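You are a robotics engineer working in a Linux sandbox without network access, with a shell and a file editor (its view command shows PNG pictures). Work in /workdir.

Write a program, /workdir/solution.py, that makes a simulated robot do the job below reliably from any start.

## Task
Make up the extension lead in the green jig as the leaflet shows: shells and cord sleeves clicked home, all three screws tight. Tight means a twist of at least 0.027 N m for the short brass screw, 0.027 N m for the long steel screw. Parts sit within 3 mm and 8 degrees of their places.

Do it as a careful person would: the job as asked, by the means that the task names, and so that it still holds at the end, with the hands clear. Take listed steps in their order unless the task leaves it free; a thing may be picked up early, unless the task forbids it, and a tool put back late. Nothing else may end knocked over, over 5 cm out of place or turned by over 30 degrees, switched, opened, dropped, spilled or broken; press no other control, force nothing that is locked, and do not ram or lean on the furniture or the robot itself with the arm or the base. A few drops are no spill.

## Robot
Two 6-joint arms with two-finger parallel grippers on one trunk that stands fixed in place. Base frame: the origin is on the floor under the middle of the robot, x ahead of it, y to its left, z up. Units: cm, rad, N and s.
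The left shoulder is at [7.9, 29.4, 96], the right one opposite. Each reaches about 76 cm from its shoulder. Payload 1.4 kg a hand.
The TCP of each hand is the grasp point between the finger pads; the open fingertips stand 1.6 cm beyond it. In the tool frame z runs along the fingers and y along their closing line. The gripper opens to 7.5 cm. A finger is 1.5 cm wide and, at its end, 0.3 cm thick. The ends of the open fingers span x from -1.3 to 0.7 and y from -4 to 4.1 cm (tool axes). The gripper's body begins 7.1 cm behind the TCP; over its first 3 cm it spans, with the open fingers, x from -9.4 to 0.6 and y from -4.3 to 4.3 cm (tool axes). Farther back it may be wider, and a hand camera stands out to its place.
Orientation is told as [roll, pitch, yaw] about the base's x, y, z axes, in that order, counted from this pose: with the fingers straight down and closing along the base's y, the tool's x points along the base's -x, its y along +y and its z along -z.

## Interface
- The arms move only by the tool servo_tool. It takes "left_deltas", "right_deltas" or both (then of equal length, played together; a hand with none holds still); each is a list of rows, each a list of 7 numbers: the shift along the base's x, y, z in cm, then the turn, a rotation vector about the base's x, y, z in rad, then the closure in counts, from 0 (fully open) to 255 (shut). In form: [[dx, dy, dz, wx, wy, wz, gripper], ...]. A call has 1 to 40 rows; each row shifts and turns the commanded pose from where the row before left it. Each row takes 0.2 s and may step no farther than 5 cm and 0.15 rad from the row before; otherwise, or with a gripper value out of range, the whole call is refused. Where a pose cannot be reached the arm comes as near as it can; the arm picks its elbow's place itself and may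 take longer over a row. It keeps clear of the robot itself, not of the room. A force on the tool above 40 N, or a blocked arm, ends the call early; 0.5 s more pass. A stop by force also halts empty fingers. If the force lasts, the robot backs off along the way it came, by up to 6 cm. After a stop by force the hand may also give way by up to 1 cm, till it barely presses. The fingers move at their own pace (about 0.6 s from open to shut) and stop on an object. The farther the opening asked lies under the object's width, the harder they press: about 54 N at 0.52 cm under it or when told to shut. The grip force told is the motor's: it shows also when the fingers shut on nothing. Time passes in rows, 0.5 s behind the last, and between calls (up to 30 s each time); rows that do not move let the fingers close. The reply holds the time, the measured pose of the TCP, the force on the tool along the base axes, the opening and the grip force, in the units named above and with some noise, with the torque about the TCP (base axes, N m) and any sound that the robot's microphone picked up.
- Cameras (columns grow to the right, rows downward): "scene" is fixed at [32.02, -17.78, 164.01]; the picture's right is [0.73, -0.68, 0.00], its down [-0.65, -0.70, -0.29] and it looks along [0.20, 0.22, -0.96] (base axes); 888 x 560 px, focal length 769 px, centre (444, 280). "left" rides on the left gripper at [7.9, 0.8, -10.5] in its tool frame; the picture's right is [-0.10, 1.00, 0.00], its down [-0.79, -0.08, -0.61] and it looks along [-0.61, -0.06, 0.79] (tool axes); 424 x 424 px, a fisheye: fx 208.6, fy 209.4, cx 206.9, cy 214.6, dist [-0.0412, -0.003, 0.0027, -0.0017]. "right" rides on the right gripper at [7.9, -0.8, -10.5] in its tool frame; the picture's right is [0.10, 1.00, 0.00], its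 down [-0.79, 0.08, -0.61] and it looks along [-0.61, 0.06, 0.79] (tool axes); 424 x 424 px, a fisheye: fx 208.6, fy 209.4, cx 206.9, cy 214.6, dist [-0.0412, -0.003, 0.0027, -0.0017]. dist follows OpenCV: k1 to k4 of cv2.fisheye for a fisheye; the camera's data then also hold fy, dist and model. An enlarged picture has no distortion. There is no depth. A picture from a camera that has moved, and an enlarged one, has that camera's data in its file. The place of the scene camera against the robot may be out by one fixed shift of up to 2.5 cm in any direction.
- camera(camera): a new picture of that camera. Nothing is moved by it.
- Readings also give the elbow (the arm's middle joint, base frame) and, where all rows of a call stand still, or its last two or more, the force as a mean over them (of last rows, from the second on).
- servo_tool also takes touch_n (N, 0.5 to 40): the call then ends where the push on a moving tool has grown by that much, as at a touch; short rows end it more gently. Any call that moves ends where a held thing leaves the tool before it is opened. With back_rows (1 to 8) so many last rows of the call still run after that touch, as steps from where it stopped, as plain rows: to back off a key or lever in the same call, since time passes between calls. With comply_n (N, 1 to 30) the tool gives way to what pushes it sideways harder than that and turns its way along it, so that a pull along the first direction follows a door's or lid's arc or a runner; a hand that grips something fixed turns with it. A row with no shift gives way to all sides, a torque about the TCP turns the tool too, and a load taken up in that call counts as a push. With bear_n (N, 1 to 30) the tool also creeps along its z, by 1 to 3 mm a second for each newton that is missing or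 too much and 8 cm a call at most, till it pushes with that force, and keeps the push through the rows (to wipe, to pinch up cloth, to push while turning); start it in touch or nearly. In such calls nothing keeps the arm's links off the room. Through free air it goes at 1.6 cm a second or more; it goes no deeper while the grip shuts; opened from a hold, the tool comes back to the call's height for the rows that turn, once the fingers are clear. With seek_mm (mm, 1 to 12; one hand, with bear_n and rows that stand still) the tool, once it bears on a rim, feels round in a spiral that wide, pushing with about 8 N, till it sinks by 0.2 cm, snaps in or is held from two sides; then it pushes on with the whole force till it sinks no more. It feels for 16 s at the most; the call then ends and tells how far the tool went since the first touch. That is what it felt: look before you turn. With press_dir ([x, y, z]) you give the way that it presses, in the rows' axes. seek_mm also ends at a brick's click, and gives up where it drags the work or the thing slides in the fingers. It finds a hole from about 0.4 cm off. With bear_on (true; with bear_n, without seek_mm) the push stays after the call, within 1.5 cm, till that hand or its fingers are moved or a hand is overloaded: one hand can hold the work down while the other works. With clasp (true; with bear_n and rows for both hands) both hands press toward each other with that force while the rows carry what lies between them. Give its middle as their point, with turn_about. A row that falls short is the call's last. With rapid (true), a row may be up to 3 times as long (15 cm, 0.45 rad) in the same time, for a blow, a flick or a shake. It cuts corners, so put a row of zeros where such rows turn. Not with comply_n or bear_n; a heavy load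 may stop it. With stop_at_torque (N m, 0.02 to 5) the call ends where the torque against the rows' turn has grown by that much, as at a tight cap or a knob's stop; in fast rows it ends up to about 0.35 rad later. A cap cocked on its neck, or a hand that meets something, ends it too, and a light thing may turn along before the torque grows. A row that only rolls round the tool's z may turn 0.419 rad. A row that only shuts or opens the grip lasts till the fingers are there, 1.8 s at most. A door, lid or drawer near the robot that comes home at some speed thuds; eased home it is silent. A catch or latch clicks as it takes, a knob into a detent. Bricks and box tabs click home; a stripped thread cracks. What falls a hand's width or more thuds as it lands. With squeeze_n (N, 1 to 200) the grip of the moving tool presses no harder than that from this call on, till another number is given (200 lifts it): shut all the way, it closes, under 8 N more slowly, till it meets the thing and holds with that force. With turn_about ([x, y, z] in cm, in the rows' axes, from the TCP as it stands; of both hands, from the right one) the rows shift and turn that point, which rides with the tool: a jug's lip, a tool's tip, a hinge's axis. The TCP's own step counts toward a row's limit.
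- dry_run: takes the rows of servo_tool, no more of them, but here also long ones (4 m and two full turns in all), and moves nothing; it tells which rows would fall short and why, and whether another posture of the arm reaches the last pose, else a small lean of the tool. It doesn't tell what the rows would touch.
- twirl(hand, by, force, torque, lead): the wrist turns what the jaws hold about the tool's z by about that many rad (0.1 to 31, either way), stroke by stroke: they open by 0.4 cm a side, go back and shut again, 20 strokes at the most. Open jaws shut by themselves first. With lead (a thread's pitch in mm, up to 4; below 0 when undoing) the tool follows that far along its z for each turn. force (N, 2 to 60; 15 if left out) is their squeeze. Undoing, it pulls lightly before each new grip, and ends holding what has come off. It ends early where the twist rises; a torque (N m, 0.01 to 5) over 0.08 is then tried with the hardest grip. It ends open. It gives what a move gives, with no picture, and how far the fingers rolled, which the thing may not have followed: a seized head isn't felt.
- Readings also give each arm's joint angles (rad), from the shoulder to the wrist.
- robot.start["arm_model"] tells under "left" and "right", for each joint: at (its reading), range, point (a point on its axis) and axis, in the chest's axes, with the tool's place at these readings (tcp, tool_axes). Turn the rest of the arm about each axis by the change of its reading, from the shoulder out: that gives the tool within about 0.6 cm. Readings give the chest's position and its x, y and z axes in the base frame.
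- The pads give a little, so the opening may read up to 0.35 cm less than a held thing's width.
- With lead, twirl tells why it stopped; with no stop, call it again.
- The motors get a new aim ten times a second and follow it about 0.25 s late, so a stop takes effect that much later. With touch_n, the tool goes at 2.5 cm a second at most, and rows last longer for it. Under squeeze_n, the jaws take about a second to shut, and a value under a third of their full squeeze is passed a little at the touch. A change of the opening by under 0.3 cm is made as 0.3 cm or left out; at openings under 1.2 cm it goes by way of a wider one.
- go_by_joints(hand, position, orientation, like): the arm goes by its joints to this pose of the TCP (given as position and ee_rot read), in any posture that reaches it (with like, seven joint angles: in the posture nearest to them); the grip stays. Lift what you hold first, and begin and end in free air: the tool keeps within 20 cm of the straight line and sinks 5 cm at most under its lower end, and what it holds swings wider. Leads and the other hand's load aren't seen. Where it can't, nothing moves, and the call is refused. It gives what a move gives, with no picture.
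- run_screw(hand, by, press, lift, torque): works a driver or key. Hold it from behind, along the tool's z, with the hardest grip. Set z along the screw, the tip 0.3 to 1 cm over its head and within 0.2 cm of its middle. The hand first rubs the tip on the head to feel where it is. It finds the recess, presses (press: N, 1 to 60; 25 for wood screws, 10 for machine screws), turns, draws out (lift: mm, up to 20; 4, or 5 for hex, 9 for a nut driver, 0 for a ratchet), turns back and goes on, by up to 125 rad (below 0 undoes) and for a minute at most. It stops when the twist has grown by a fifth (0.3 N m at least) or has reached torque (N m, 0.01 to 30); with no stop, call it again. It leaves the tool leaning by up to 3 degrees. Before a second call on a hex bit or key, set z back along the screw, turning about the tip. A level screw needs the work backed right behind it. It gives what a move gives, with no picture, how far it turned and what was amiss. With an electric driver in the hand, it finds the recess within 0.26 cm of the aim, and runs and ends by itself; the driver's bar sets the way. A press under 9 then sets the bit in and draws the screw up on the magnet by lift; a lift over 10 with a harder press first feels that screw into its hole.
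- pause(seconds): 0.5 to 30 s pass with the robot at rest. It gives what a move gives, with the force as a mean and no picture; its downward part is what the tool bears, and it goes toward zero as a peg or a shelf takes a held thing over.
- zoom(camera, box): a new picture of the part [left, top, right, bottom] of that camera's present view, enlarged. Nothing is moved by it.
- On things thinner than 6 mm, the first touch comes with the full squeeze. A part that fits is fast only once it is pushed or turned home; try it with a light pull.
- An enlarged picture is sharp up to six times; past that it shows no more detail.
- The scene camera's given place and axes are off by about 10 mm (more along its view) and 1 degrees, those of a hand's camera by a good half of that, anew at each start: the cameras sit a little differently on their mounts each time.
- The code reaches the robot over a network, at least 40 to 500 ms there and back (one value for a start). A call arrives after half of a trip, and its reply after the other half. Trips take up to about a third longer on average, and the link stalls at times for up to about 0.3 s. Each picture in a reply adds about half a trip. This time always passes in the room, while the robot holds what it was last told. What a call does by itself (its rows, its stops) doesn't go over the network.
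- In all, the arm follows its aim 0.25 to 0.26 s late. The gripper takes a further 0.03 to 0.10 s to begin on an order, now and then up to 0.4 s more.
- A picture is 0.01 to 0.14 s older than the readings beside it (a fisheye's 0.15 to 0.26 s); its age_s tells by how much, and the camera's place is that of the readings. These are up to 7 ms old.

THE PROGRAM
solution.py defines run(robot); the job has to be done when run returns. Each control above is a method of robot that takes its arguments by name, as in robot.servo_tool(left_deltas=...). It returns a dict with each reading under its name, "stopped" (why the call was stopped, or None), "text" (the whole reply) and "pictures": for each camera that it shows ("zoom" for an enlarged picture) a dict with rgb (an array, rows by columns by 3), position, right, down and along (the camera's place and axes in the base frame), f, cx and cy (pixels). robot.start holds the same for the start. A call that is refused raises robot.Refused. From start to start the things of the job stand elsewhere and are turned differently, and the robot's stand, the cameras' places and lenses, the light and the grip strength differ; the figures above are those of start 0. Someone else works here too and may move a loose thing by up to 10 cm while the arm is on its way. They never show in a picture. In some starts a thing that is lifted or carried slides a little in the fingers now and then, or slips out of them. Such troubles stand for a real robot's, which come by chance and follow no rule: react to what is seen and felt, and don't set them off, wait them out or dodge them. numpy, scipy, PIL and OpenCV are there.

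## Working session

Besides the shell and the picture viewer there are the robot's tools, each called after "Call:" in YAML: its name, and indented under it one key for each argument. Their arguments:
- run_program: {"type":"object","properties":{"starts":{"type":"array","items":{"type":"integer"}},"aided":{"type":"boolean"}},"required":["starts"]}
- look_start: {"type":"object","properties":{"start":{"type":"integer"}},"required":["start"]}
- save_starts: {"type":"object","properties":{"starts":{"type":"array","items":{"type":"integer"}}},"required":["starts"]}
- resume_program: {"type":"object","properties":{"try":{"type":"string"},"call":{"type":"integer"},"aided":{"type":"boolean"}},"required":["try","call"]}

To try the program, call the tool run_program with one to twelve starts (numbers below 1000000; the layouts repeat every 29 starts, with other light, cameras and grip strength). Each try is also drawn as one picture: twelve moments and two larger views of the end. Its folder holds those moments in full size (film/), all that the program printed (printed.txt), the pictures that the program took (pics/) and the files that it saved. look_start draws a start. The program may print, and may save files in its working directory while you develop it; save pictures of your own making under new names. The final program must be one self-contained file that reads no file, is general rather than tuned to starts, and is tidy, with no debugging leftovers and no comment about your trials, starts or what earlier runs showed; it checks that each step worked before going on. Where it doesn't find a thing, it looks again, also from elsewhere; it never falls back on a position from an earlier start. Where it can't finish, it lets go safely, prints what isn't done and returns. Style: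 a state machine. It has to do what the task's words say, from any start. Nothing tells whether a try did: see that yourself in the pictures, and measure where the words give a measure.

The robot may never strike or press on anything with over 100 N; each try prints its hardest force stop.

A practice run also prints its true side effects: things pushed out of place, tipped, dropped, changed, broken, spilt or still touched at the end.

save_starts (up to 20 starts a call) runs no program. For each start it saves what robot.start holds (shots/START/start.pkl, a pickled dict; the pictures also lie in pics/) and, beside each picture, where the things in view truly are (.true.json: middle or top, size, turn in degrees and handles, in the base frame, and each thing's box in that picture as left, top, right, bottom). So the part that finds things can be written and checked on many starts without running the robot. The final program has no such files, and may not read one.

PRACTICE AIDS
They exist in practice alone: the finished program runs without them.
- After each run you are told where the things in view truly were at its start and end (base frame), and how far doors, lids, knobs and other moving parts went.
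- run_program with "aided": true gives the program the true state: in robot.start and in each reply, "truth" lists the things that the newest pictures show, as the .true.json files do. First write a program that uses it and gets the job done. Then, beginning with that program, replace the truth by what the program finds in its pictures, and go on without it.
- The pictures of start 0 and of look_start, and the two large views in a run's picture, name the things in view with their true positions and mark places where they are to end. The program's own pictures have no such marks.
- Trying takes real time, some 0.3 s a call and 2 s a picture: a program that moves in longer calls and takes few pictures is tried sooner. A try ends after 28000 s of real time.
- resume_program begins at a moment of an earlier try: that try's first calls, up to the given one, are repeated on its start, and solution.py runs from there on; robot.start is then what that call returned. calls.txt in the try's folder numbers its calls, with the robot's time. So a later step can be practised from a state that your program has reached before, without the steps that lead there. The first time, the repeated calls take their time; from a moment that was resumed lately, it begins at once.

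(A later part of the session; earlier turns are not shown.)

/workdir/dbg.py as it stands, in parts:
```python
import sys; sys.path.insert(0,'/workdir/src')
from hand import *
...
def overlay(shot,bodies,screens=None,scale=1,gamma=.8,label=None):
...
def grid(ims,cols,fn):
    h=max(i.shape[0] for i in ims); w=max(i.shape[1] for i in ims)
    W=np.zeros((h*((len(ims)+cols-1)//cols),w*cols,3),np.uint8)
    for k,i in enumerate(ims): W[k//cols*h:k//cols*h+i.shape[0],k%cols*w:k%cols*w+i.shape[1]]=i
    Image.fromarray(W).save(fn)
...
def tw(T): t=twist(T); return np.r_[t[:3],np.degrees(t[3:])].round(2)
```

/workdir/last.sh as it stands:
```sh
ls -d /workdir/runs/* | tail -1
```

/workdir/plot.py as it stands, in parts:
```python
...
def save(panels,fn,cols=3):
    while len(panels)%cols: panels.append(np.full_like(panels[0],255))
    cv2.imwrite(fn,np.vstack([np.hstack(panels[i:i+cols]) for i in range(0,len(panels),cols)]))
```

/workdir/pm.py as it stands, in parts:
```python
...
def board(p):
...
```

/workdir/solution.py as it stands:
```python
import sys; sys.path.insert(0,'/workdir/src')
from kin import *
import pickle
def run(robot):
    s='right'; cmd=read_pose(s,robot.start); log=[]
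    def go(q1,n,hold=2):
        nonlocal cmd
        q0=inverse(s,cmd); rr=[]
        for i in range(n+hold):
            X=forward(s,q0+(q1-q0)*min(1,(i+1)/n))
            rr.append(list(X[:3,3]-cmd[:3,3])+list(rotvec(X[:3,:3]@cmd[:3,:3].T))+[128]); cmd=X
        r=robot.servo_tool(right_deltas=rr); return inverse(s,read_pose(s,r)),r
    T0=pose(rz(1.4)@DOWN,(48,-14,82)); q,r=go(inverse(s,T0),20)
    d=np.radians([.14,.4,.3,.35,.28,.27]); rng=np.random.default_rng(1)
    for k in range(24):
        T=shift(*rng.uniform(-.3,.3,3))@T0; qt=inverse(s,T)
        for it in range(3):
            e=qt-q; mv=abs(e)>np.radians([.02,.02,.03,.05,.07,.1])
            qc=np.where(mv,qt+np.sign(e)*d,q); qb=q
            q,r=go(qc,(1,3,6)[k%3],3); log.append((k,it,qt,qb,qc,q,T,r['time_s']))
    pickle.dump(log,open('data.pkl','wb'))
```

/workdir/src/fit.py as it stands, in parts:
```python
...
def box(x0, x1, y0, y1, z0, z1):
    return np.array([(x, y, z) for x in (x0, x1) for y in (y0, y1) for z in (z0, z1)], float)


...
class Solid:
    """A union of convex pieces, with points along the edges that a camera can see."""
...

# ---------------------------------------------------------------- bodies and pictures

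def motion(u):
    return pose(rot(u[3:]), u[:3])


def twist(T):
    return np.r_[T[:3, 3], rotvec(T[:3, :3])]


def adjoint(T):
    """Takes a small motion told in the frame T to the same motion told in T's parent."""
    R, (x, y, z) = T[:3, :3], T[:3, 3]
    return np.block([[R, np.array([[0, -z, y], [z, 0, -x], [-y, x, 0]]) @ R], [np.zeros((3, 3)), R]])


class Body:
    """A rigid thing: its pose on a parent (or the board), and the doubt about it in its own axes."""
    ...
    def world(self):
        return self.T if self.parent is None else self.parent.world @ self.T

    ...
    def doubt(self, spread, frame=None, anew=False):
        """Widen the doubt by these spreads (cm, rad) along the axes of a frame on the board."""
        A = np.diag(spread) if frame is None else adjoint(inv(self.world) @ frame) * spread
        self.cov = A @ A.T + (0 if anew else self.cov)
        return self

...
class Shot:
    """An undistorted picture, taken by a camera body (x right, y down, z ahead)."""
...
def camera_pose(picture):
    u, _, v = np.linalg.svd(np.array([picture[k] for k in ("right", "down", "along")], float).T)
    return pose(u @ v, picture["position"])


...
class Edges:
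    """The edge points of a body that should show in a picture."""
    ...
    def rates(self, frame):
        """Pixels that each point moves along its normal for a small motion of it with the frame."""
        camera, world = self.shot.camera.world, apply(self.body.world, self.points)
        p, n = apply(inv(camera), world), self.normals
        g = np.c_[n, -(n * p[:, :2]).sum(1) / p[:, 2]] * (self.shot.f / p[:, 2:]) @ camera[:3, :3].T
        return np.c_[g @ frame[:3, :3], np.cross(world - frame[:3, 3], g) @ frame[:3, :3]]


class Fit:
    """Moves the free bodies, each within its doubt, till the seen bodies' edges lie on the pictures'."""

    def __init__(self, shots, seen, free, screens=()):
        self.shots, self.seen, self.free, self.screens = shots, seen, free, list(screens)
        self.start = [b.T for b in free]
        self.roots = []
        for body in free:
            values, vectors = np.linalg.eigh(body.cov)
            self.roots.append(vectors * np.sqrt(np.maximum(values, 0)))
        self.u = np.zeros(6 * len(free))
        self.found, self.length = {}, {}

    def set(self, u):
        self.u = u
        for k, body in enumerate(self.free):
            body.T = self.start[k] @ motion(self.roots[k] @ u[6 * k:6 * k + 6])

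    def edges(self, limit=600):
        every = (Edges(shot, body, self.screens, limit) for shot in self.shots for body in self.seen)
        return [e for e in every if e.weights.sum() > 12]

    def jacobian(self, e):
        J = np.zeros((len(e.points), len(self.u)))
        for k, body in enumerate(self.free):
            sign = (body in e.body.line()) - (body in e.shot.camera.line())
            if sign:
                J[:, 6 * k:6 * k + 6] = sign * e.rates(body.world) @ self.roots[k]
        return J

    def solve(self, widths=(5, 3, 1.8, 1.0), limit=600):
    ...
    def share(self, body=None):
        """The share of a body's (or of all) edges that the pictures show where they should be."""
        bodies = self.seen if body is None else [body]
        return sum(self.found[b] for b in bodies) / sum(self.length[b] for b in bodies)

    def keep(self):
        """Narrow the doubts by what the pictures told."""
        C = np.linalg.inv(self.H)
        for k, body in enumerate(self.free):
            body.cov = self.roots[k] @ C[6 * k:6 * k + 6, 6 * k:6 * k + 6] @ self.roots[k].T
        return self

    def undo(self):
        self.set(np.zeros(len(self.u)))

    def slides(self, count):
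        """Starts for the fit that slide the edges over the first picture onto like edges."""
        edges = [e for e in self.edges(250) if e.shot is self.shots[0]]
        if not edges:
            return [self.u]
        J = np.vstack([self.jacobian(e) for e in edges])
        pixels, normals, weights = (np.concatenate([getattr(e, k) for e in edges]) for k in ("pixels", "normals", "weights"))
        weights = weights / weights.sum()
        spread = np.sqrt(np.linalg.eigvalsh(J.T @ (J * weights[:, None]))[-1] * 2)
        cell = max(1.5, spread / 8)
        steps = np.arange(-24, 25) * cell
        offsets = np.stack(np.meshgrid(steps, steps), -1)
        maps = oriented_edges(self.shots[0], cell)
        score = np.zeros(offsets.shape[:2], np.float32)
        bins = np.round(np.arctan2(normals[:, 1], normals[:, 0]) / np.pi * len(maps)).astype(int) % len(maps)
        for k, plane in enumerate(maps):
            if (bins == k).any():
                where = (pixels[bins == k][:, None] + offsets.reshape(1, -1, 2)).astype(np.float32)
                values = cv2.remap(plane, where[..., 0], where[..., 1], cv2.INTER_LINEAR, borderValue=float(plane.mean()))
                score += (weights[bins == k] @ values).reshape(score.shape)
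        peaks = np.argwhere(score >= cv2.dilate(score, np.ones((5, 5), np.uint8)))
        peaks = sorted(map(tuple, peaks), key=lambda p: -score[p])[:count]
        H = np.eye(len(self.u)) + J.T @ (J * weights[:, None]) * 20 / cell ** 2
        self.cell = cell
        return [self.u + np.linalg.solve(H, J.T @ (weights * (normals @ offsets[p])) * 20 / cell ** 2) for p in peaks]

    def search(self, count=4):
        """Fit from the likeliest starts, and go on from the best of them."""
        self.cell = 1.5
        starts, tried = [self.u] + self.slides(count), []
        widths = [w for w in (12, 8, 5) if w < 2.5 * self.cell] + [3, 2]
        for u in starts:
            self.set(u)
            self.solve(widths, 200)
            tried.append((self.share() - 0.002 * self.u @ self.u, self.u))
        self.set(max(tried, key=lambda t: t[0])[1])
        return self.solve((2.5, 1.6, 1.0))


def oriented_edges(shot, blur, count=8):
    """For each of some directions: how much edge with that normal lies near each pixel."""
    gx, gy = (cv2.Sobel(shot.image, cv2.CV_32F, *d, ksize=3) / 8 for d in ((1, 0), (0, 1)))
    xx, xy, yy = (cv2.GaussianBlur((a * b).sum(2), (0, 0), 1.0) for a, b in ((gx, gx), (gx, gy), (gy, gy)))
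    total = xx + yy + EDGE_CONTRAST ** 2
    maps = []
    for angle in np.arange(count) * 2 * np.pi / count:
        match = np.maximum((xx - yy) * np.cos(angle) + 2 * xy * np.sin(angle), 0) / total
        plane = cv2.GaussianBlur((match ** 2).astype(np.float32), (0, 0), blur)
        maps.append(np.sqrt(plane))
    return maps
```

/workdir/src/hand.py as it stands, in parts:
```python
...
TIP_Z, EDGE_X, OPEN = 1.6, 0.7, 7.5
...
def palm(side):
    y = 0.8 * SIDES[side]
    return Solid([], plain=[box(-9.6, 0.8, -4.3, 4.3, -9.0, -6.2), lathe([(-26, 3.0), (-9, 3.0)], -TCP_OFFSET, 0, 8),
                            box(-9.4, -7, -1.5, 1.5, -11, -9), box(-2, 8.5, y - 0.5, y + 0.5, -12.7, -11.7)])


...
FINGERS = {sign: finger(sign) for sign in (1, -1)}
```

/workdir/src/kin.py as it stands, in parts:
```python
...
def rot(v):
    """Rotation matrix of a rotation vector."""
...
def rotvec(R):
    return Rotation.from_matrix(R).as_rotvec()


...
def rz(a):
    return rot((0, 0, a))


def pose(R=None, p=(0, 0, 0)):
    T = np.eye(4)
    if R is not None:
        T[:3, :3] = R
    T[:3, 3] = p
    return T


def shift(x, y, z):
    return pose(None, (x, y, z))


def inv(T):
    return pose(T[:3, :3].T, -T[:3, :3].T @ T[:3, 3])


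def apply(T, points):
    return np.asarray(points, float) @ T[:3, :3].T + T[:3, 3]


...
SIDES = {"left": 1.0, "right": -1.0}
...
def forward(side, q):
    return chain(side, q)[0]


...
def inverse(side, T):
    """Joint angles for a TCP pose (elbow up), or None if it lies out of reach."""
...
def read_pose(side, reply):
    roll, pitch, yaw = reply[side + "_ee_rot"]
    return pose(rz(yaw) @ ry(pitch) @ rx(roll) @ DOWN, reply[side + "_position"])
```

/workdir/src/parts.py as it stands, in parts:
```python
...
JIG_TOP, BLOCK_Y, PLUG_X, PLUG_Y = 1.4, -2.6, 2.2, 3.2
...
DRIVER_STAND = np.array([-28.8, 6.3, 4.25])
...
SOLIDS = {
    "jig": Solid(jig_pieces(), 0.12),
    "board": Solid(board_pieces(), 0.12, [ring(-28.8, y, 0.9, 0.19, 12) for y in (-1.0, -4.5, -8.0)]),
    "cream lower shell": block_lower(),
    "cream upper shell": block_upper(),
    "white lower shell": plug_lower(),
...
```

```bash
cd /workdir; cat > a2.py <<'E'
from dbg import *
log=pickle.load(open(sys.argv[1]+'/data.pkl','rb'))
f=lambda v:' '.join('%5.2f'%x for x in v)
for k,it,qt,qb,qc,q,T,t in log[:27]:
    print(k,it,'want',f(np.degrees(qt-qb)[:5]),'| moved',f(np.degrees(q-qb)[:5]),'| lag',f(np.degrees(qc-q)[:5]),'| mm',f(10*(forward('right',q)[:3,3]-T[:3,3])))
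for it in range(3):
    E=np.array([10*(forward('right',l[5])[:3,3]-l[6][:3,3]) for l in log if l[1]==it]); print(E.mean(0),E.std(0))
E
python3 a2.py $(sh last.sh)
```

```text
0 0 want  0.22  0.56 -0.10 -0.79 -0.03 | moved  0.28  0.34 -0.12 -1.04 -0.03 | lag  0.08  0.62 -0.27 -0.10  0.03 | mm  1.33  1.20  1.64
0 1 want -0.06  0.22  0.03  0.25  0.00 | moved -0.15  0.44 -0.37  0.80  0.06 | lag -0.06  0.18  0.37 -0.20 -0.06 | mm -0.57 -0.80  0.04
0 2 want  0.08 -0.22  0.39 -0.55 -0.06 | moved  0.18 -0.41  0.90 -1.03 -0.03 | lag  0.04 -0.21 -0.21  0.13  0.03 | mm -0.57  0.70 -0.76
1 0 want -0.65  0.27 -1.06  0.94 -0.03 | moved -0.69  0.09 -1.14  0.90  0.11 | lag -0.10  0.58 -0.22  0.39 -0.11 | mm  0.91  0.53  1.56
1 1 want  0.04  0.18  0.08  0.04 -0.14 | moved  0.18  0.55  0.27  0.11 -0.33 | lag -0.00  0.03  0.12 -0.11 -0.09 | mm -2.19 -0.37 -3.34
1 2 want -0.14 -0.37 -0.18 -0.07  0.19 | moved -0.21 -0.13 -0.49  0.02  0.35 | lag -0.08 -0.65  0.01 -0.44  0.12 | mm  0.51  0.23 -0.74
2 0 want  0.16 -0.41  0.43 -0.05 -0.16 | moved  0.24 -0.41  0.83 -0.10 -0.26 | lag  0.07 -0.40 -0.11  0.10 -0.18 | mm -1.77 -0.56 -1.50
2 1 want -0.07  0.00 -0.41  0.05  0.10 | moved -0.12  0.03 -0.06  0.08  0.24 | lag -0.09 -0.03 -0.64  0.33  0.14 | mm -1.77 -0.86 -1.60
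2 2 want  0.05 -0.03 -0.34 -0.02 -0.14 | moved  0.12 -0.06 -0.53 -0.10 -0.21 | lag  0.07 -0.36 -0.11  0.10 -0.21 | mm  1.13  0.94  1.00
3 0 want  0.40 -0.88  1.90 -0.72  0.07 | moved  0.54 -0.96  2.96 -1.51  0.20 | lag -0.00 -0.32 -0.75  0.44  0.15 | mm -2.67  0.48 -3.83
3 1 want -0.14  0.08 -1.05  0.79 -0.13 | moved -0.18  0.08 -0.88  0.77 -0.16 | lag -0.10  0.41 -0.48  0.36 -0.25 | mm -0.67 -0.72 -0.63
3 2 want  0.04  0.01 -0.18  0.01  0.03 | moved  0.14  0.05 -0.27 -0.12 -0.03 | lag  0.04 -0.05 -0.21  0.12  0.03 | mm  0.53  0.98 -0.03
4 0 want -0.17  0.51 -0.60  0.27  0.05 | moved -0.18  0.39 -0.44  0.40  0.11 | lag -0.13  0.52 -0.47  0.22 -0.11 | mm -0.88 -0.43  0.28
4 1 want  0.01  0.12 -0.17 -0.13 -0.05 | moved  0.15  0.50 -0.58 -0.51 -0.15 | lag -0.15  0.03  0.11  0.04  0.15 | mm  2.12  2.07 -1.32
4 2 want -0.14 -0.37  0.41  0.39  0.09 | moved -0.14 -0.44  1.29  0.15  0.16 | lag -0.14 -0.34 -0.58  0.58  0.21 | mm -3.38 -1.33 -3.02
5 0 want -0.47 -0.25 -0.44  0.11 -0.07 | moved -0.33 -0.09 -0.56  0.26  0.06 | lag -0.28 -0.55 -0.18  0.20 -0.06 | mm -0.92  1.20 -0.72
5 1 want -0.14 -0.15  0.12 -0.15 -0.13 | moved -0.09 -0.10  0.11 -0.14 -0.23 | lag -0.19 -0.45  0.30 -0.36 -0.19 | mm -0.12 -0.00 -0.32
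5 2 want -0.05 -0.05  0.00 -0.01  0.09 | moved -0.07 -0.01  0.02  0.04  0.32 | lag -0.12 -0.44 -0.02 -0.04  0.05 | mm -0.52  0.20 -0.52
6 0 want  0.19 -0.46  0.25  0.08 -0.23 | moved  0.25 -0.01  0.05  0.49 -0.26 | lag  0.08 -0.84  0.51 -0.06 -0.25 | mm -1.62 -0.37 -2.30
6 1 want -0.06 -0.44  0.21 -0.41  0.03 | moved -0.11 -0.10  0.11 -0.34 -0.02 | lag -0.10 -0.74  0.40 -0.42  0.02 | mm -0.62 -0.67 -2.10
6 2 want  0.04 -0.34  0.10 -0.07  0.05 | moved  0.18 -0.34  0.68 -0.43 -0.07 | lag -0.00 -0.40 -0.28  0.01  0.07 | mm -1.62  0.03 -2.30
7 0 want -0.02  0.17 -1.22  0.83  0.12 | moved -0.20  0.07 -0.69  0.56  0.38 | lag  0.04  0.50 -0.83  0.62  0.02 | mm -1.18 -1.21 -1.58
7 1 want  0.18  0.10 -0.53  0.27 -0.26 | moved  0.27  0.12 -0.41  0.13 -0.47 | lag  0.05  0.38 -0.42  0.49 -0.07 | mm -0.08  0.09 -0.58
7 2 want -0.09 -0.02 -0.12  0.14  0.21 | moved -0.13 -0.02 -0.07  0.24  0.18 | lag -0.11 -0.41 -0.35  0.25  0.31 | mm -0.58 -0.61 -0.18
8 0 want -0.02  1.33 -1.92  0.43  0.03 | moved  0.02  1.17 -1.72  0.37 -0.13 | lag -0.19  0.56 -0.50  0.41  0.13 | mm -0.17 -0.25  0.55
8 1 want -0.05  0.16 -0.20  0.06  0.16 | moved -0.11 -0.04  0.06 -0.10  0.22 | lag -0.08  0.60 -0.55  0.51  0.22 | mm -0.07 -0.35  0.45
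8 2 want  0.06  0.20 -0.25  0.16 -0.06 | moved  0.12 -0.02  0.01  0.05  0.03 | lag  0.08  0.62 -0.57  0.46 -0.03 | mm -0.77  0.55  0.55
[-0.653 -0.101 -0.253] [0.915 0.658 1.505]
[-0.082 -0.042 -0.432] [1.213 0.759 1.322]
[-0.641 -0.034 -0.54 ] [1.173 0.657 1.17 ]
```

```bash
cd /workdir; python3 - <<'E'
s=open('solution.py').read()
s=s[:s.index("    d=np.radians")]+'''    q0=inverse(s,T0)
    for v,n in (([0,1,0,0,0,0],1),([0,0,1,0,0,0],1),([.4,1,-1,.8,.5,.5],1),([.4,1,-1,.8,.5,.5],5)):
        for a in list(np.arange(0,1.3,.1))+list(np.arange(1.2,-.8,-.1))+list(np.arange(-.8,.01,.2)):
            qc=q0+np.radians(a)*np.array(v); q,r=go(qc,n,1); log.append((qc-q0,q-q0))
    pickle.dump(log,open('data.pkl','wb'))
'''
open('solution.py','w').write(s)
E
cat > a3.py <<'E'
from dbg import *
log=pickle.load(open(sys.argv[1]+'/data.pkl','rb')); C=np.degrees([l[0] for l in log]); Q=np.degrees([l[1] for l in log])
W=np.full((5*130,1250,3),255,np.uint8)
for j in range(5):
    for A,col in((C,(0,0,255)),(Q,(255,0,0))):
        P=np.c_[10+np.arange(len(A))*8,j*130+75-A[:,j]*(50 if j in(1,2,3) else 110)].astype(np.int32); cv2.polylines(W,[P],False,col,1,cv2.LINE_AA)
        for p in P: cv2.circle(W,tuple(p),1,col,-1)
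Image.fromarray(W).save('pics/a.png')
E
```

```text
(no output)
```

Call:
run_program:
  starts: [15]
  aided: true

```text
start 15: the program ran to its end; ended at 184 s after 153 calls; force stops 0; side effects: none; picture: runs/015_start15/film.png
truly, at the start (base frame, cm): brass prong middle [31.5, -16.1, 72.3], turned -69.0 degrees; brass contact rail middle [36.2, 6.1, 73.5], turned 89.0 degrees; brass prong middle [31.9, 2.7, 72.3], turned 150.0 degrees; brass contact rail middle [36.8, 19.9, 72.5], turned 164.0 degrees; white lower shell middle [50.8, -5.5, 74.0], turned -90.0 degrees; cream lower shell middle [51.0, 3.5, 74.0], turned -90.0 degrees; white upper shell middle [44.6, -5.5, 74.0], turned -90.0 degrees; cream upper shell middle [44.2, 21.0, 72.6], turned -43.0 degrees; white cord sleeve middle [47.0, -31.1, 74.0], turned -90.0 degrees; black cord sleeve middle [41.2, -31.6, 74.0], turned -90.0 degrees; long steel screw middle [45.0, 2.6, 73.2], turned -145.0 degrees; long steel screw middle [44.0, 6.2, 73.2], turned -162.0 degrees; pliers handle middle [49.7, 54.4, 81.0], turned to 0.0 degrees (shut 0.0, open 36.0); steel pliers middle [50.2, 53.2, 80.9], turned -90.0 degrees; insulating tape roll middle [56.4, 57.1, 81.4], turned -70.0 degrees; black screwdriver middle [51.6, 62.0, 81.4], turned 95.0 degrees
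truly, at the end (base frame, cm): brass prong middle [31.5, -16.1, 72.3], turned -69.0 degrees; brass contact rail middle [36.2, 6.1, 73.5], turned 89.0 degrees; brass prong middle [31.9, 2.7, 72.3], turned 150.0 degrees; brass contact rail middle [36.8, 19.9, 72.5], turned 164.0 degrees; white lower shell middle [50.8, -5.5, 74.0], turned -90.0 degrees; cream lower shell middle [51.0, 3.5, 74.0], turned -90.0 degrees; white upper shell middle [44.6, -5.5, 74.0], turned -90.0 degrees; cream upper shell middle [44.2, 21.0, 72.6], turned -43.0 degrees; white cord sleeve middle [47.0, -31.1, 74.0], turned -90.0 degrees; black cord sleeve middle [41.2, -31.6, 74.0], turned -90.0 degrees; long steel screw middle [45.0, 2.6, 73.2], turned -145.0 degrees; long steel screw middle [44.0, 6.2, 73.2], turned -162.0 degrees; green jig middle [43.8, -17.0, 74.4], turned -90.0 degrees; lead work board middle [43.8, -20.0, 74.6], turned -90.0 degrees; extension lead leaflet middle [67.5, -20.8, 84.4], turned -90.0 degrees; pliers handle middle [49.7, 54.4, 81.0], turned to 0.0 degrees (shut 0.0, open 36.0)
truly, parts that move: pliers handle turns from 0 (shut) to 36 (open) degrees: 0 at the start, 0 to 0 on the way, 0 at the end
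```

```bash
cd /workdir; rm -f pics/a.png; python3 a3.py $(sh last.sh)
```

```text
(no output)
```

View /workdir/pics/a.png

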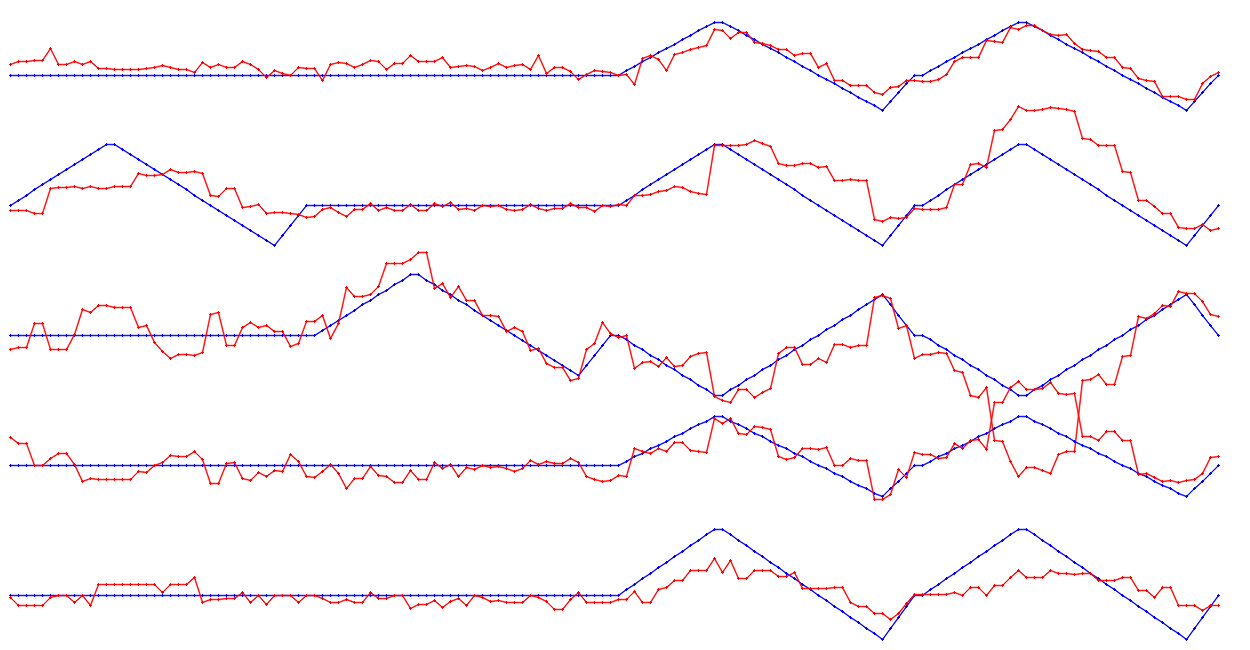

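```bash
cd /workdir
python3 - <<'E'
s=open('src/fit.py').read()
s=s.replace('''    """Moves the free bodies, each within its doubt, till the seen bodies' edges lie on the pictures'."""

    def __init__(self, shots, seen, free, screens=()):
        self.shots, self.seen, self.free, self.screens = shots, seen, free, list(screens)
''','''    """Moves the free bodies, each within its doubt, till the seen bodies' edges lie on the pictures'.

    A view is a picture, the bodies to be seen in it, and those that may stand before them.
    """

    def __init__(self, views, free):
        self.views, self.free = views, free
        self.seen = list(dict.fromkeys(body for _, seen, _ in views for body in seen))
''')
s=s.replace("every = (Edges(shot, body, self.screens, limit) for shot in self.shots for body in self.seen)","every = (Edges(shot, body, screens, limit) for shot, seen, screens in self.views for body in seen)")
s=s.replace("self.shots[0]","self.views[0][0]")
open('src/fit.py','w').write(s)
E
cat > src/arm.py <<'E'
from hand import *

# ---------------------------------------------------------------- one arm

STIFFNESS = np.array([80.0, 80.0, 80.0, 11.0, 11.0, 11.0])
JOINT_OFFSET = np.radians([1.0, 1.0, 1.0, 2.0, 2.0, 2.5])
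JOINT_SLOP = np.radians([0.09, 0.07, 0.09, 0.14, 0.14, 0.18])
FISHEYE_F, FISHEYE_K1 = 209.0, -0.043


class Stuck(Exception):
    """A step could not be done as it was meant."""


def between(A, B, t):
    return pose(rot(t * rotvec(B[:3, :3] @ A[:3, :3].T)) @ A[:3, :3], A[:3, 3] + t * (B[:3, 3] - A[:3, 3]))


def raised(T, z):
    return shift(0, 0, z) @ T


class Arm:
    """Keeps the command, the readings and a filter's estimate of where the hand truly is.

    The filter's state is the place of the arm's base on the board, a fixed offset of each joint,
    and a slop of each joint that is forgotten as the arm moves.
    """

    def __init__(self, robot, side):
        self.robot, self.side = robot, side
        self.command = self.read = read_pose(side, robot.start)
        self.q = inverse(side, self.read)
        picture = robot.start["pictures"][side]
        self.told_mount = inv(self.read) @ camera_pose(picture)
        self.lens = (picture["f"], np.array([picture["cx"], picture["cy"]]))
        self.base, self.errors = np.eye(4), np.zeros(12)
        self.P = np.diag(np.r_[np.zeros(6), JOINT_OFFSET, JOINT_SLOP] ** 2)
        self.hand = Body(self.read, palm(side))
        self.camera = Body(self.told_mount, None, self.hand)
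        self.housing = Body(self.told_mount, CAMERA_HOUSING, self.hand)
        self.fingers = [Body(np.eye(4), FINGERS[sign], self.hand) for sign in (1, -1)]
        self.opening, self.squeeze, self.held = OPEN, None, None
        self.take(robot.start)

    @property
    def bodies(self):
        return [self.hand, self.housing] + self.fingers

    @property
    def T(self):
        return self.hand.T

    # ---- estimate

    def take(self, reply):
        self.width, self.grip_force = reply[self.side + "_grip_width"], reply[self.side + "_grip_force"]
        force = reply.get(self.side + "_mean force", reply[self.side + "_ft_force"])
        self.force = self.base[:3, :3] @ force
        self.torque = self.base[:3, :3] @ reply[self.side + "_torque"]
        for body, sign in zip(self.fingers, (1, -1)):
            body.T = shift(0, sign * self.width / 2, 0)
        self.moved_to(read_pose(self.side, reply))

    def moved_to(self, read):
        q = inverse(self.side, read)
        q = self.q if q is None else q
        step = np.abs(q - self.q)
        kept = np.r_[np.ones(12), np.exp(-step.max() / 0.25 - 0.15 * np.minimum(step / 0.004, 1))]
        self.errors[6:] *= kept[12:]
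        self.P = self.P * np.outer(kept, kept) + np.diag(np.r_[np.zeros(12), JOINT_SLOP ** 2 * (1 - kept[12:] ** 2)])
        self.read, self.q = read, q
        self.predict()

    def predict(self):
        q = self.q + self.errors[:6] + self.errors[6:]
        T = forward(self.side, q)
        joints = adjoint(pose(T[:3, :3].T)) @ jacobian(self.side, q)
        self.rates = np.hstack([adjoint(inv(T)), joints, joints])
        self.hand.T = self.predicted = self.base @ T
        self.hand.cov = self.predicted_cov = self.rates @ self.P @ self.rates.T + 1e-9 * np.eye(6)

    def learn(self):
        """Take over into the filter what a fit has made of the hand's pose."""
        gain = self.P @ self.rates.T @ np.linalg.inv(self.predicted_cov)
        fitted = self.hand.T
        self.P = self.P - gain @ (self.predicted_cov - self.hand.cov) @ gain.T
        for _ in range(2):
            change = gain @ twist(inv(self.predicted) @ fitted)
            self.base, self.errors = self.base @ motion(change[:6]), self.errors + change[6:]
            self.predict()

    def joints_for(self, T):
        """The joint readings at which the hand would be at T, or None."""
        q = inverse(self.side, inv(self.base) @ T)
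        return None if q is None else q - self.errors[:6] - self.errors[6:]

    def pose_at(self, q):
        return self.base @ forward(self.side, q + self.errors[:6] + self.errors[6:])

    # ---- pictures

    def picture(self, point, radius):
        """An enlarged picture of a ball of that radius round the point."""
        p = apply(inv(self.camera.world), point)
        off = np.arctan2(np.hypot(p[0], p[1]), p[2])
        f, centre = self.lens
        middle = centre + f * off * (1 + FISHEYE_K1 * off ** 2) * p[:2] / max(np.hypot(p[0], p[1]), 1e-6)
        half = int(np.clip(f * np.arctan(radius / np.linalg.norm(p)), 35, 150))
        u, v = (int(c) for c in np.clip(middle, 50 + half, 374 - half))
        picture = self.robot.zoom(camera=self.side, box=[u - half, v - half, u + half, v + half])["pictures"]["zoom"]
        self.moved_to(camera_pose(picture) @ inv(self.told_mount))
        return Shot(picture, self.camera)

    # ---- motion

    def rows(self, commands):
        rows, last = [], self.command
        for T in commands:
            rows.append([*(T[:3, 3] - last[:3, 3]), *rotvec(T[:3, :3] @ last[:3, :3].T), 255 * (1 - self.opening / OPEN)])
            last = T
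        return [[float(v) for v in row] for row in rows]

    def send(self, commands, **options):
        """Play commanded poses (base frame), one a row."""
        if self.squeeze is not None:
            options["squeeze_n"], self.squeeze = self.squeeze, None
        for k in range(0, len(commands), 40):
            part = commands[k:k + 40]
            reply = self.robot.servo_tool(**{self.side + "_deltas": self.rows(part)}, **options)
            self.command, self.reply = part[-1], reply
            self.take(reply)
            if reply["stopped"]:
                self.command = self.read
                return reply["stopped"]
        return None

    def follow(self, postures, speed=1.0):
        """Go through joint postures, easing in and out."""
        start = inverse(self.side, self.command)
        knots = np.array([self.q if start is None else start] + list(postures))
        fine = np.vstack([np.linspace(a, b, 12, endpoint=False) for a, b in zip(knots[:-1], knots[1:])] + [knots[-1:]])
        poses = [forward(self.side, q) for q in fine]
        steps = [twist(inv(A) @ B) for A, B in zip(poses[:-1], poses[1:])]
        cost = np.r_[0, np.cumsum([max(np.linalg.norm(s[:3]) / 2.6, np.linalg.norm(s[3:]) / 0.105, 1e-6) for s in steps])]
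        count = int(cost[-1] / speed) + 4
        pace = np.minimum(np.minimum(np.arange(count) + 1, count - np.arange(count)), 3)
        times = np.cumsum(pace) / pace.sum() * cost[-1]
        path = np.array([np.interp(times, cost, column) for column in fine.T]).T
        return self.send([forward(self.side, q) for q in path] + [forward(self.side, knots[-1])])

    def glide(self, change, step=0.25, rest=1, **options):
        """Move the command in a straight line by a change of pose told on the board."""
        end = inv(self.base) @ change @ self.base @ self.command
        s = twist(inv(self.command) @ end)
        count = int(max(np.linalg.norm(s[:3]) / step, np.linalg.norm(s[3:]) / min(0.1, step / 8))) + 1
        return self.send([between(self.command, end, (k + 1) / count) for k in range(count)] + [end] * rest, **options)

    def miss(self, T, point):
        """How far the hand's point (tool axes) and its turn are from where the pose T has them."""
        return apply(T, point) - apply(self.T, point), rotvec(T[:3, :3] @ self.T[:3, :3].T)

    def nudge(self, offset, turn=(0, 0, 0), point=(0, 0, TIP_Z), **options):
        pivot = apply(self.T, point)
        return self.glide(pose(rot(turn), pivot + offset) @ pose(None, -pivot), **options)

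    def settle(self, T, point=(0, 0, TIP_Z), within=(0.04, 0.04, 0.08), angle=0.012, tries=8):
        """Correct by the readings till the point is that near (board axes) to where T has it."""
        for k in range(tries + 1):
            offset, turn = self.miss(T, point)
            if (np.abs(offset) < within).all() and np.linalg.norm(turn) < angle:
                return True
            if k < tries:
                gain = 0.9 if np.linalg.norm(offset) > 0.25 else 0.65
                self.nudge(gain * offset, 0.7 * turn, point, step=0.3)
        return False

    def grip(self, opening, squeeze=None):
        self.opening, self.squeeze = float(np.clip(opening, 0, OPEN)), squeeze
        self.send([self.command] * 2)

    def give(self, force, point=(0, 0, TIP_Z)):
        """The change of the command (on the board) at which the soft joints press the point with that force."""
        J = jacobian(self.side, self.q, apply(self.read, point))[:3]
        bend = J.T @ (self.base[:3, :3].T @ force) / 100 / STIFFNESS
        return self.base @ forward(self.side, self.q + bend) @ inv(self.base @ forward(self.side, self.q))
E
cat >> src/hand.py <<'E'
CAMERA_HOUSING = Solid([], plain=[box(-1.2, 1.2, -1.2, 1.2, -2.6, -0.2)])
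E
cat > src/cell.py <<'E'
from arm import *

# ---------------------------------------------------------------- the work place as the robot knows it

HOMES = {
    "cream lower shell": shift(-20.5, 7.2, 0.6), "white lower shell": shift(-11.5, 7.0, 0.6),
    "white upper shell": shift(-11.5, 0.8, 0.6), "black sleeve": shift(14.8, -2.6, 1.05),
    "white sleeve": shift(14.8, 3.2, 1.05), "screwdriver": shift(*DRIVER_STAND[:2], 0.0),
}


class Part(Body):
    def __init__(self, kind, T):
        super().__init__(T, SOLIDS[kind])
        self.kind = kind


def green_patch(shot):
    """The outline (pixels) of the largest patch of the jig's green, or None."""
    r, g, b = np.moveaxis(cv2.GaussianBlur(shot.image, (0, 0), 1.5), 2, 0)
    mask = ((g > 1.15 * r + 2) & (g > 0.88 * b) & (g < 170)).astype(np.uint8)
    mask = cv2.morphologyEx(mask, cv2.MORPH_OPEN, np.ones((5, 5), np.uint8))
    outlines = cv2.findContours(mask, cv2.RETR_EXTERNAL, cv2.CHAIN_APPROX_NONE)[0]
    return [o[:, 0].astype(float) for o in sorted(outlines, key=cv2.contourArea, reverse=True)[:3] if cv2.contourArea(o) > 500]


def jig_guesses(shot):
    """Poses that the jig may have if it is one of the green patches and lies level."""
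    eye = shot.camera.world[:3, 3]
    for outline in green_patch(shot):
        rays = shot.rays(outline)
        if rays[:, 2].max() < -0.05:
            flat = (rays[:, :2] / -rays[:, 2:]).astype(np.float32)
            middle, (a, b), angle = cv2.minAreaRect(flat * 100)
            drop = 100 * (15.0 + 12.4 + 0.8) / (a + b)
            for turn in (0, 180):
                yaw = np.radians(angle + turn + (90 if a < b else 0))
                yield pose(rz(yaw), np.r_[eye[:2] + np.array(middle) * drop / 100, eye[2] - drop - JIG_TOP])


class Cell:
    """The arms and all known bodies; every pose is told in the board's frame."""

    def __init__(self, robot):
        self.robot = robot
        self.arms = {side: Arm(robot, side) for side in SIDES}
        self.board, self.jig = Part("board", np.eye(4)), Part("jig", np.eye(4))
        self.parts = []

    def other(self, arm):
        return self.arms["left" if arm.side == "right" else "right"]

    @property
    def things(self):
        return [self.board, self.jig] + self.parts

    @property
    def screens(self):
        return self.things + [body for arm in self.arms.values() for body in arm.bodies]

    def note(self, *what):
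        """A hook for following the program's work."""

    def calibrate_camera(self, arm):
        """Find the camera's true place on the hand from its view of the fingers at three openings."""
        views = []
        for opening in (4.0, 1.2, OPEN):
            arm.grip(opening)
            shot = arm.picture(apply(arm.T, (0, 0, 0.3)), 3.0 + opening / 4)
            fingers = [Body(f.T, f.solid, arm.hand) for f in arm.fingers]
            views.append((shot, fingers, fingers))
        arm.camera.T = arm.told_mount
        arm.camera.doubt((0.4, 0.4, 0.8, 0.009, 0.009, 0.009), anew=True)
        fit = Fit(views, [arm.camera]).search(6, depths=(-1.3, 0, 1.3)).keep()
        self.note("camera", arm, fit)
        return fit.share() > 0.55

    def find_board(self, arm):
        """Find the jig and the board from wherever the arm is; the arm's base is placed by them."""
        shot = arm.picture(apply(arm.camera.world, (0, -2, 20)), 16)
        seen, best = [self.board, self.jig], (0.0, None, None)
        held = arm.T
        for guess in list(jig_guesses(shot)):
            arm.hand.T = inv(guess) @ held
            arm.hand.doubt((1.0, 1.0, 1.5, 0.05, 0.05, 0.05), np.eye(4), anew=True)
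            fit = Fit([(shot, seen, seen + arm.bodies)], [arm.hand]).search(4)
            self.note("board", arm, fit)
            level = (arm.T @ inv(held))[2, 2] > 0.99
            if level and fit.share() > best[0]:
                best = (fit.share(), arm.T @ inv(held), fit)
        if best[0] > 0.45:
            base = best[1] @ arm.base
            upright = rz(np.arctan2(base[1, 0], base[0, 0]))
            base = pose(upright, -upright @ inv(base)[:3, 3])
            for each in self.arms.values():
                each.base = base
                each.P[:6, :6] = np.diag([1.5, 1.5, 1.5, 0.008, 0.008, 0.04]) ** 2
        for each in self.arms.values():
            each.predict()
        return best[0] > 0.45

    def look(self, arm, point, radius, free=(), search=False):
        """Take a picture; place the hand, and the free bodies, by it. Returns the fit, or None if it fails."""
        return self.place_by([(arm, arm.picture(point, radius))], free, search)

    def place_by(self, shots, free=(), search=False):
        arms = list(dict.fromkeys(arm for arm, _ in shots))
        views = [(shot, [b for b in self.things if b in free or b.parent not in (arm.hand,)], self.screens) for arm, shot in shots]
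        fit = Fit(views, [arm.hand for arm in arms] + list(free))
        fit = fit.search(4) if search else fit.solve((6, 4, 2.5, 1.6, 1.0))
        if fit.share() < 0.45 and not search:
            fit.undo()
            fit.search(4)
        self.note("look", arms[0], fit)
        if fit.share() < 0.45:
            fit.undo()
            return None
        fit.keep()
        for arm in arms:
            arm.learn()
        return fit
E
python3 - <<'E'
s=open('/workdir/src/fit.py').read()
old=s[s.index("    def search(self, count=4):"):s.index("def oriented_edges")]
new='''    def search(self, count=4, depths=(0,)):
        """Fit from the likeliest starts, and go on from the best of them.

        The depths are shifts of the first free body along its z, in spreads, from which to slide.
        """
        self.cell = 1.5
        starts, tried, first = [self.u], [], self.u
        for depth in depths:
            u = first.copy()
            u[:6] += depth * self.roots[0][2] / max(np.linalg.norm(self.roots[0][2]), 1e-9)
            self.set(u)
            starts += self.slides(max(2, count // len(depths)))
        widths = [w for w in (12, 8, 5) if w < 2.5 * self.cell] + [3, 2]
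        for u in starts:
            self.set(u)
            self.solve(widths, 200)
            tried.append((self.share() - 0.002 * self.u @ self.u, self.u))
        self.set(max(tried, key=lambda t: t[0])[1])
        return self.solve((2.5, 1.6, 1.0))


'''
open('/workdir/src/fit.py','w').write(s.replace(old,new))
E
cat > dev.py <<'E'
"""development harness: logging, overlays, checkpoints"""
import os
os.environ['OMP_NUM_THREADS']='1'; os.environ['OPENBLAS_NUM_THREADS']='1'
import sys; sys.path.insert(0,'/workdir'); sys.path.insert(0,'/workdir/src')
from dbg import *
from cell import *
cv2.setNumThreads(1)
LOG=None; N=[0]; ROB=[None]; T0=time.time()
def log(*a):
    global LOG
    if LOG is None: LOG=open('log.txt','w'); os.makedirs('dbg',exist_ok=True)
    print('[%d %.0fs]'%(ROB[0].calls if ROB[0] else 0,ROB[0].t if ROB[0] else 0),*[(np.round(x,3) if isinstance(x,(float,np.floating,np.ndarray)) else x) for x in a],file=LOG,flush=True)
class Proxy:
    def __init__(s,r,calls=0): s.r=r; s.start=r.start; s.calls=calls; s.t=0; s.Refused=r.Refused; s.truth={}; s.see(r.start); ROB[0]=s
    def see(s,r):
        s.t=r.get('time_s',s.t)
        if r.get('truth'): s.last_truth=r['truth']
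    def __getattr__(s,k):
        if k.startswith('__') or k in('r','last_truth'): raise AttributeError(k)
        def f(**a):
            r=getattr(s.r,k)(**a); s.calls+=1; s.see(r)
            if r.get('stopped'): log('STOPPED',r['stopped'])
            for l in r['text'].split('\n'):
                if 'sound' in l or 'heard' in l or 'click' in l or 'thud' in l or 'crack' in l: log('SOUND',l[:200])
            return r
        return f
def short(b): return getattr(b,'kind','f')
def note(self,what,*a):
    if len(a)>=2 and isinstance(a[1],Fit):
        arm,fit=a[:2]; N[0]+=1
        log(what,'#%d'%N[0],arm.side,'%.2f'%fit.share(),'u2=%.1f'%(fit.u@fit.u),' '.join('%s:%.2f/%d'%(short(b).replace(' shell','').replace(' ','_'),fit.share(b),fit.length[b]) for b in fit.seen if fit.length[b]>1),'|',' '.join(str(tw(inv(s)@b.T)) for s,b in zip(fit.start,fit.free)),*a[2:])
        ims=[overlay(sh,seen,scr,label='#%d %s %.2f'%(N[0],what,fit.share())) for sh,seen,scr in fit.views]
        Image.fromarray(np.hstack(ims)).save('dbg/%04d.jpg'%N[0],quality=92)
    else: log(what,*a)
Cell.note=note
def snap(cell,point,half=74,name=''):
    """scene camera zoom near a board point, for my own eyes"""
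    r=cell.robot; p=r.start['pictures'].get('scene') or cell.scene; cell.scene=p
    d=apply(inv(cell.arms['right'].base),point)-p['position']; z=d@p['along']; u,v=p['f']*(d@p['right'])/z+p['cx'],p['f']*(d@p['down'])/z+p['cy']
    h=int(half*.63); u=int(np.clip(u,half,888-half)); v=int(np.clip(v,h,560-h)); N[0]+=1
    q=r.zoom(camera='scene',box=[u-half,v-h,u+half,v+h]); Image.fromarray(q['pictures']['zoom']['rgb']).save('dbg/%04d.jpg'%N[0],quality=92); log('snap #%d'%N[0],name); return q
class Pk(pickle.Pickler):
    def persistent_id(s,o):
        if isinstance(o,Proxy): return 'robot'
        if isinstance(o,Solid):
            for k,v in SOLIDS.items():
                if v is o: return 'S:'+k
            for k,v in FINGERS.items():
                if v is o: return 'F:%d'%k
def save(obj,name):
    log('CHECKPOINT',name); Pk(open('cp_%s.pkl'%name,'wb')).dump((obj,ROB[0].calls))
def load(robot,fn):
    px=Proxy(robot)
    class U(pickle.Unpickler):
        def persistent_load(s,i): return px if i=='robot' else SOLIDS[i[2:]] if i[0]=='S' else FINGERS[int(i[2:])]
    obj,px.calls=U(open(fn,'rb')).load(); return obj
E
cat > show.py <<'E'
import sys,glob
from dbg import *
run=sys.argv[1]; run=sorted(glob.glob('/workdir/runs/*'))[-1] if run=='-' else glob.glob('/workdir/runs/*'+run+'*')[-1]
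cols=int(sys.argv[2]); ims=[]
for a in sys.argv[3:]:
    for n in (range(int(a.split('-')[0]),int(a.split('-')[1])+1) if '-' in a else [int(a)]):
        im=np.array(Image.open(run+'/dbg/%04d.jpg'%n))
        if im.shape[0]==424: ims+=[im[:,k:k+424] for k in range(0,im.shape[1],424)]
        else: ims.append(cv2.resize(im[:,164:724],(424,424),interpolation=cv2.INTER_AREA))
grid(ims,cols,'/workdir/pics/a.png')
E
cat > solution.py <<'E'
import sys; sys.path.insert(0,'/workdir')
from dev import *
def run(robot):
    cell=Cell(Proxy(robot))
    for arm in cell.arms.values():
        cell.calibrate_camera(arm); log(arm.side,'mount',tw(inv(arm.told_mount)@arm.camera.T),np.sqrt(np.diag(arm.camera.cov)))
    ok=cell.find_board(cell.arms['right']); log(ok,tw(inv(cell.arms['right'].base)))
    for arm in cell.arms.values():
        cell.look(arm,(0,0,0) if arm.side=='right' else (-15,0,0),14,search=True); log(tw(inv(arm.base)),np.degrees(arm.errors[:6]))
E
```

```text
(no output)
```

Call:
run_program:
  starts: [3,15,0]
  aided: true

```text
start 3: the program ran to its end; ended at 14 s after 15 calls; force stops 0; side effects: none; picture: runs/016_start3/film.png
truly, at the start (base frame, cm): brass prong middle [37.3, -1.7, 73.3], turned 66.0 degrees; brass contact rail middle [34.1, 21.4, 72.5], turned 55.0 degrees; brass prong middle [32.1, 1.3, 72.2], turned 105.0 degrees; brass contact rail middle [45.5, 12.0, 73.5], turned -78.0 degrees; white lower shell middle [50.8, -5.5, 74.0], turned -90.0 degrees; cream lower shell middle [51.0, 3.5, 74.0], turned -90.0 degrees; white upper shell middle [44.6, -5.5, 74.0], turned -90.0 degrees; cream upper shell middle [44.3, 3.5, 73.6], turned -90.0 degrees; white cord sleeve middle [47.0, -31.1, 74.0], turned -90.0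 degrees; black cord sleeve middle [41.2, -31.6, 74.0], turned -90.0 degrees; long steel screw middle [40.4, 1.7, 73.2], turned -164.0 degrees; green jig middle [43.8, -17.0, 74.4], turned -90.0 degrees; lead work board middle [43.8, -20.0, 74.6], turned -90.0 degrees; yellow flat screwdriver middle [50.1, 11.8, 79.7], turned -90.0 degrees; short grey cord middle [43.8, -44.6, 73.3]; extension lead leaflet middle [67.5, -20.8, 84.4], turned -90.0 degrees
truly, at the end (base frame, cm): brass prong middle [37.3, -1.7, 73.3], turned 66.0 degrees; brass contact rail middle [34.1, 21.4, 72.5], turned 55.0 degrees; brass prong middle [32.1, 1.3, 72.2], turned 105.0 degrees; brass contact rail middle [45.5, 12.0, 73.5], turned -78.0 degrees; white lower shell middle [50.8, -5.5, 74.0], turned -90.0 degrees; cream lower shell middle [51.0, 3.5, 74.0], turned -90.0 degrees; white upper shell middle [44.6, -5.5, 74.0], turned -90.0 degrees; cream upper shell middle [44.3, 3.5, 73.6], turned -90.0 degrees; white cord sleeve middle [47.0, -31.1, 74.0], turned -90.0 degrees; black cord sleeve middle [41.2, -31.6, 74.0], turned -90.0 degrees; long steel screw middle [40.4, 1.7, 73.2], turned -164.0 degrees; green jig middle [43.8, -17.0, 74.4], turned -90.0 degrees; lead work board middle [43.8, -20.0, 74.6], turned -90.0 degrees; yellow flat screwdriver middle [50.1, 11.8, 79.7], turned -90.0 degrees; short grey cord middle [43.8, -44.6, 73.3]; extension lead leaflet middle [67.5, -20.8, 84.4], turned -90.0 degrees

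start 15: the program ran to its end; ended at 13 s after 15 calls; force stops 0; side effects: none; picture: runs/016_start15/film.png
truly, at the start (base frame, cm): brass prong middle [31.5, -16.1, 72.3], turned -69.0 degrees; brass contact rail middle [36.2, 6.1, 73.5], turned 89.0 degrees; brass prong middle [31.9, 2.7, 72.3], turned 150.0 degrees; brass contact rail middle [36.8, 19.9, 72.5], turned 164.0 degrees; white lower shell middle [50.8, -5.5, 74.0], turned -90.0 degrees; cream lower shell middle [51.0, 3.5, 74.0], turned -90.0 degrees; white upper shell middle [44.6, -5.5, 74.0], turned -90.0 degrees; cream upper shell middle [44.2, 21.0, 72.6], turned -43.0 degrees; white cord sleeve middle [47.0, -31.1, 74.0], turned -90.0 degrees; black cord sleeve middle [41.2, -31.6, 74.0], turned -90.0 degrees; long steel screw middle [45.0, 2.6, 73.2], turned -145.0 degrees; long steel screw middle [44.0, 6.2, 73.2], turned -162.0 degrees; pliers handle middle [49.7, 54.4, 81.0], turned to 0.0 degrees (shut 0.0, open 36.0); steel pliers middle [50.2, 53.2, 80.9], turned -90.0 degrees; insulating tape roll middle [56.4, 57.1, 81.4], turned -70.0 degrees; black screwdriver middle [51.6, 62.0, 81.4], turned 95.0 degrees
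truly, at the end (base frame, cm): brass prong middle [31.5, -16.1, 72.3], turned -69.0 degrees; brass contact rail middle [36.2, 6.1, 73.5], turned 89.0 degrees; brass prong middle [31.9, 2.7, 72.3], turned 150.0 degrees; brass contact rail middle [36.8, 19.9, 72.5], turned 164.0 degrees; white lower shell middle [50.8, -5.5, 74.0], turned -90.0 degrees; cream lower shell middle [51.0, 3.5, 74.0], turned -90.0 degrees; white upper shell middle [44.6, -5.5, 74.0], turned -90.0 degrees; cream upper shell middle [44.2, 21.0, 72.6], turned -43.0 degrees; white cord sleeve middle [47.0, -31.1, 74.0], turned -90.0 degrees; black cord sleeve middle [41.2, -31.6, 74.0], turned -90.0 degrees; long steel screw middle [45.0, 2.6, 73.2], turned -145.0 degrees; long steel screw middle [44.0, 6.2, 73.2], turned -162.0 degrees; pliers handle middle [49.7, 54.4, 81.0], turned to 0.0 degrees (shut 0.0, open 36.0); steel pliers middle [50.2, 53.2, 80.9], turned -90.0 degrees; insulating tape roll middle [56.4, 57.1, 81.4], turned -70.0 degrees; black screwdriver middle [51.6, 62.0, 81.4], turned 95.0 degrees
truly, parts that move: pliers handle turns from 0 (shut) to 36 (open) degrees: 0 at the start, 0 to 0 on the way, 0 at the end

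start 0: the program ran to its end; ended at 15 s after 15 calls; force stops 0; side effects: none; picture: runs/016_start0/film.png
truly, at the start (base frame, cm): brass prong middle [51.5, 6.3, 73.3], turned 98.0 degrees; brass contact rail middle [49.3, 27.2, 72.2], turned 156.0 degrees; brass prong middle [46.6, 7.3, 73.3], turned 139.0 degrees; brass contact rail middle [48.4, 12.8, 73.5], turned 2.0 degrees; white lower shell middle [60.8, 4.5, 74.0], turned -90.0 degrees; cream lower shell middle [61.0, 13.5, 74.0], turned -90.0 degrees; white upper shell middle [54.6, 4.5, 74.0], turned -90.0 degrees; cream upper shell middle [54.3, 13.5, 73.6], turned -90.0 degrees; white cord sleeve middle [57.0, -21.1, 74.0], turned -90.0 degrees; black cord sleeve middle [51.2, -21.6, 74.0], turned -90.0 degrees; long steel screw middle [55.1, 21.5, 73.2], turned 63.0 degrees; long steel screw middle [42.3, 21.3, 72.2], turned 157.0 degrees; yellow flat screwdriver middle [60.1, 21.8, 79.7], turned -90.0 degrees; green jig middle [53.8, -7.0, 74.4], turned -90.0 degrees; lead work board middle [53.8, -10.0, 74.6], turned -90.0 degrees; short grey cord middle [53.8, -34.6, 73.3]
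truly, at the end (base frame, cm): brass prong middle [51.5, 6.3, 73.3], turned 98.0 degrees; brass contact rail middle [49.3, 27.2, 72.2], turned 156.0 degrees; brass prong middle [46.6, 7.3, 73.3], turned 139.0 degrees; brass contact rail middle [48.4, 12.8, 73.5], turned 2.0 degrees; white lower shell middle [60.8, 4.5, 74.0], turned -90.0 degrees; cream lower shell middle [61.0, 13.5, 74.0], turned -90.0 degrees; white upper shell middle [54.6, 4.5, 74.0], turned -90.0 degrees; cream upper shell middle [54.3, 13.5, 73.6], turned -90.0 degrees; white cord sleeve middle [57.0, -21.1, 74.0], turned -90.0 degrees; black cord sleeve middle [51.2, -21.6, 74.0], turned -90.0 degrees; long steel screw middle [55.1, 21.5, 73.2], turned 63.0 degrees; long steel screw middle [42.3, 21.3, 72.2], turned 157.0 degrees; yellow flat screwdriver middle [60.1, 21.8, 79.7], turned -90.0 degrees; green jig middle [53.8, -7.0, 74.4], turned -90.0 degrees; lead work board middle [53.8, -10.0, 74.6], turned -90.0 degrees; short grey cord middle [53.8, -34.6, 73.3]
```

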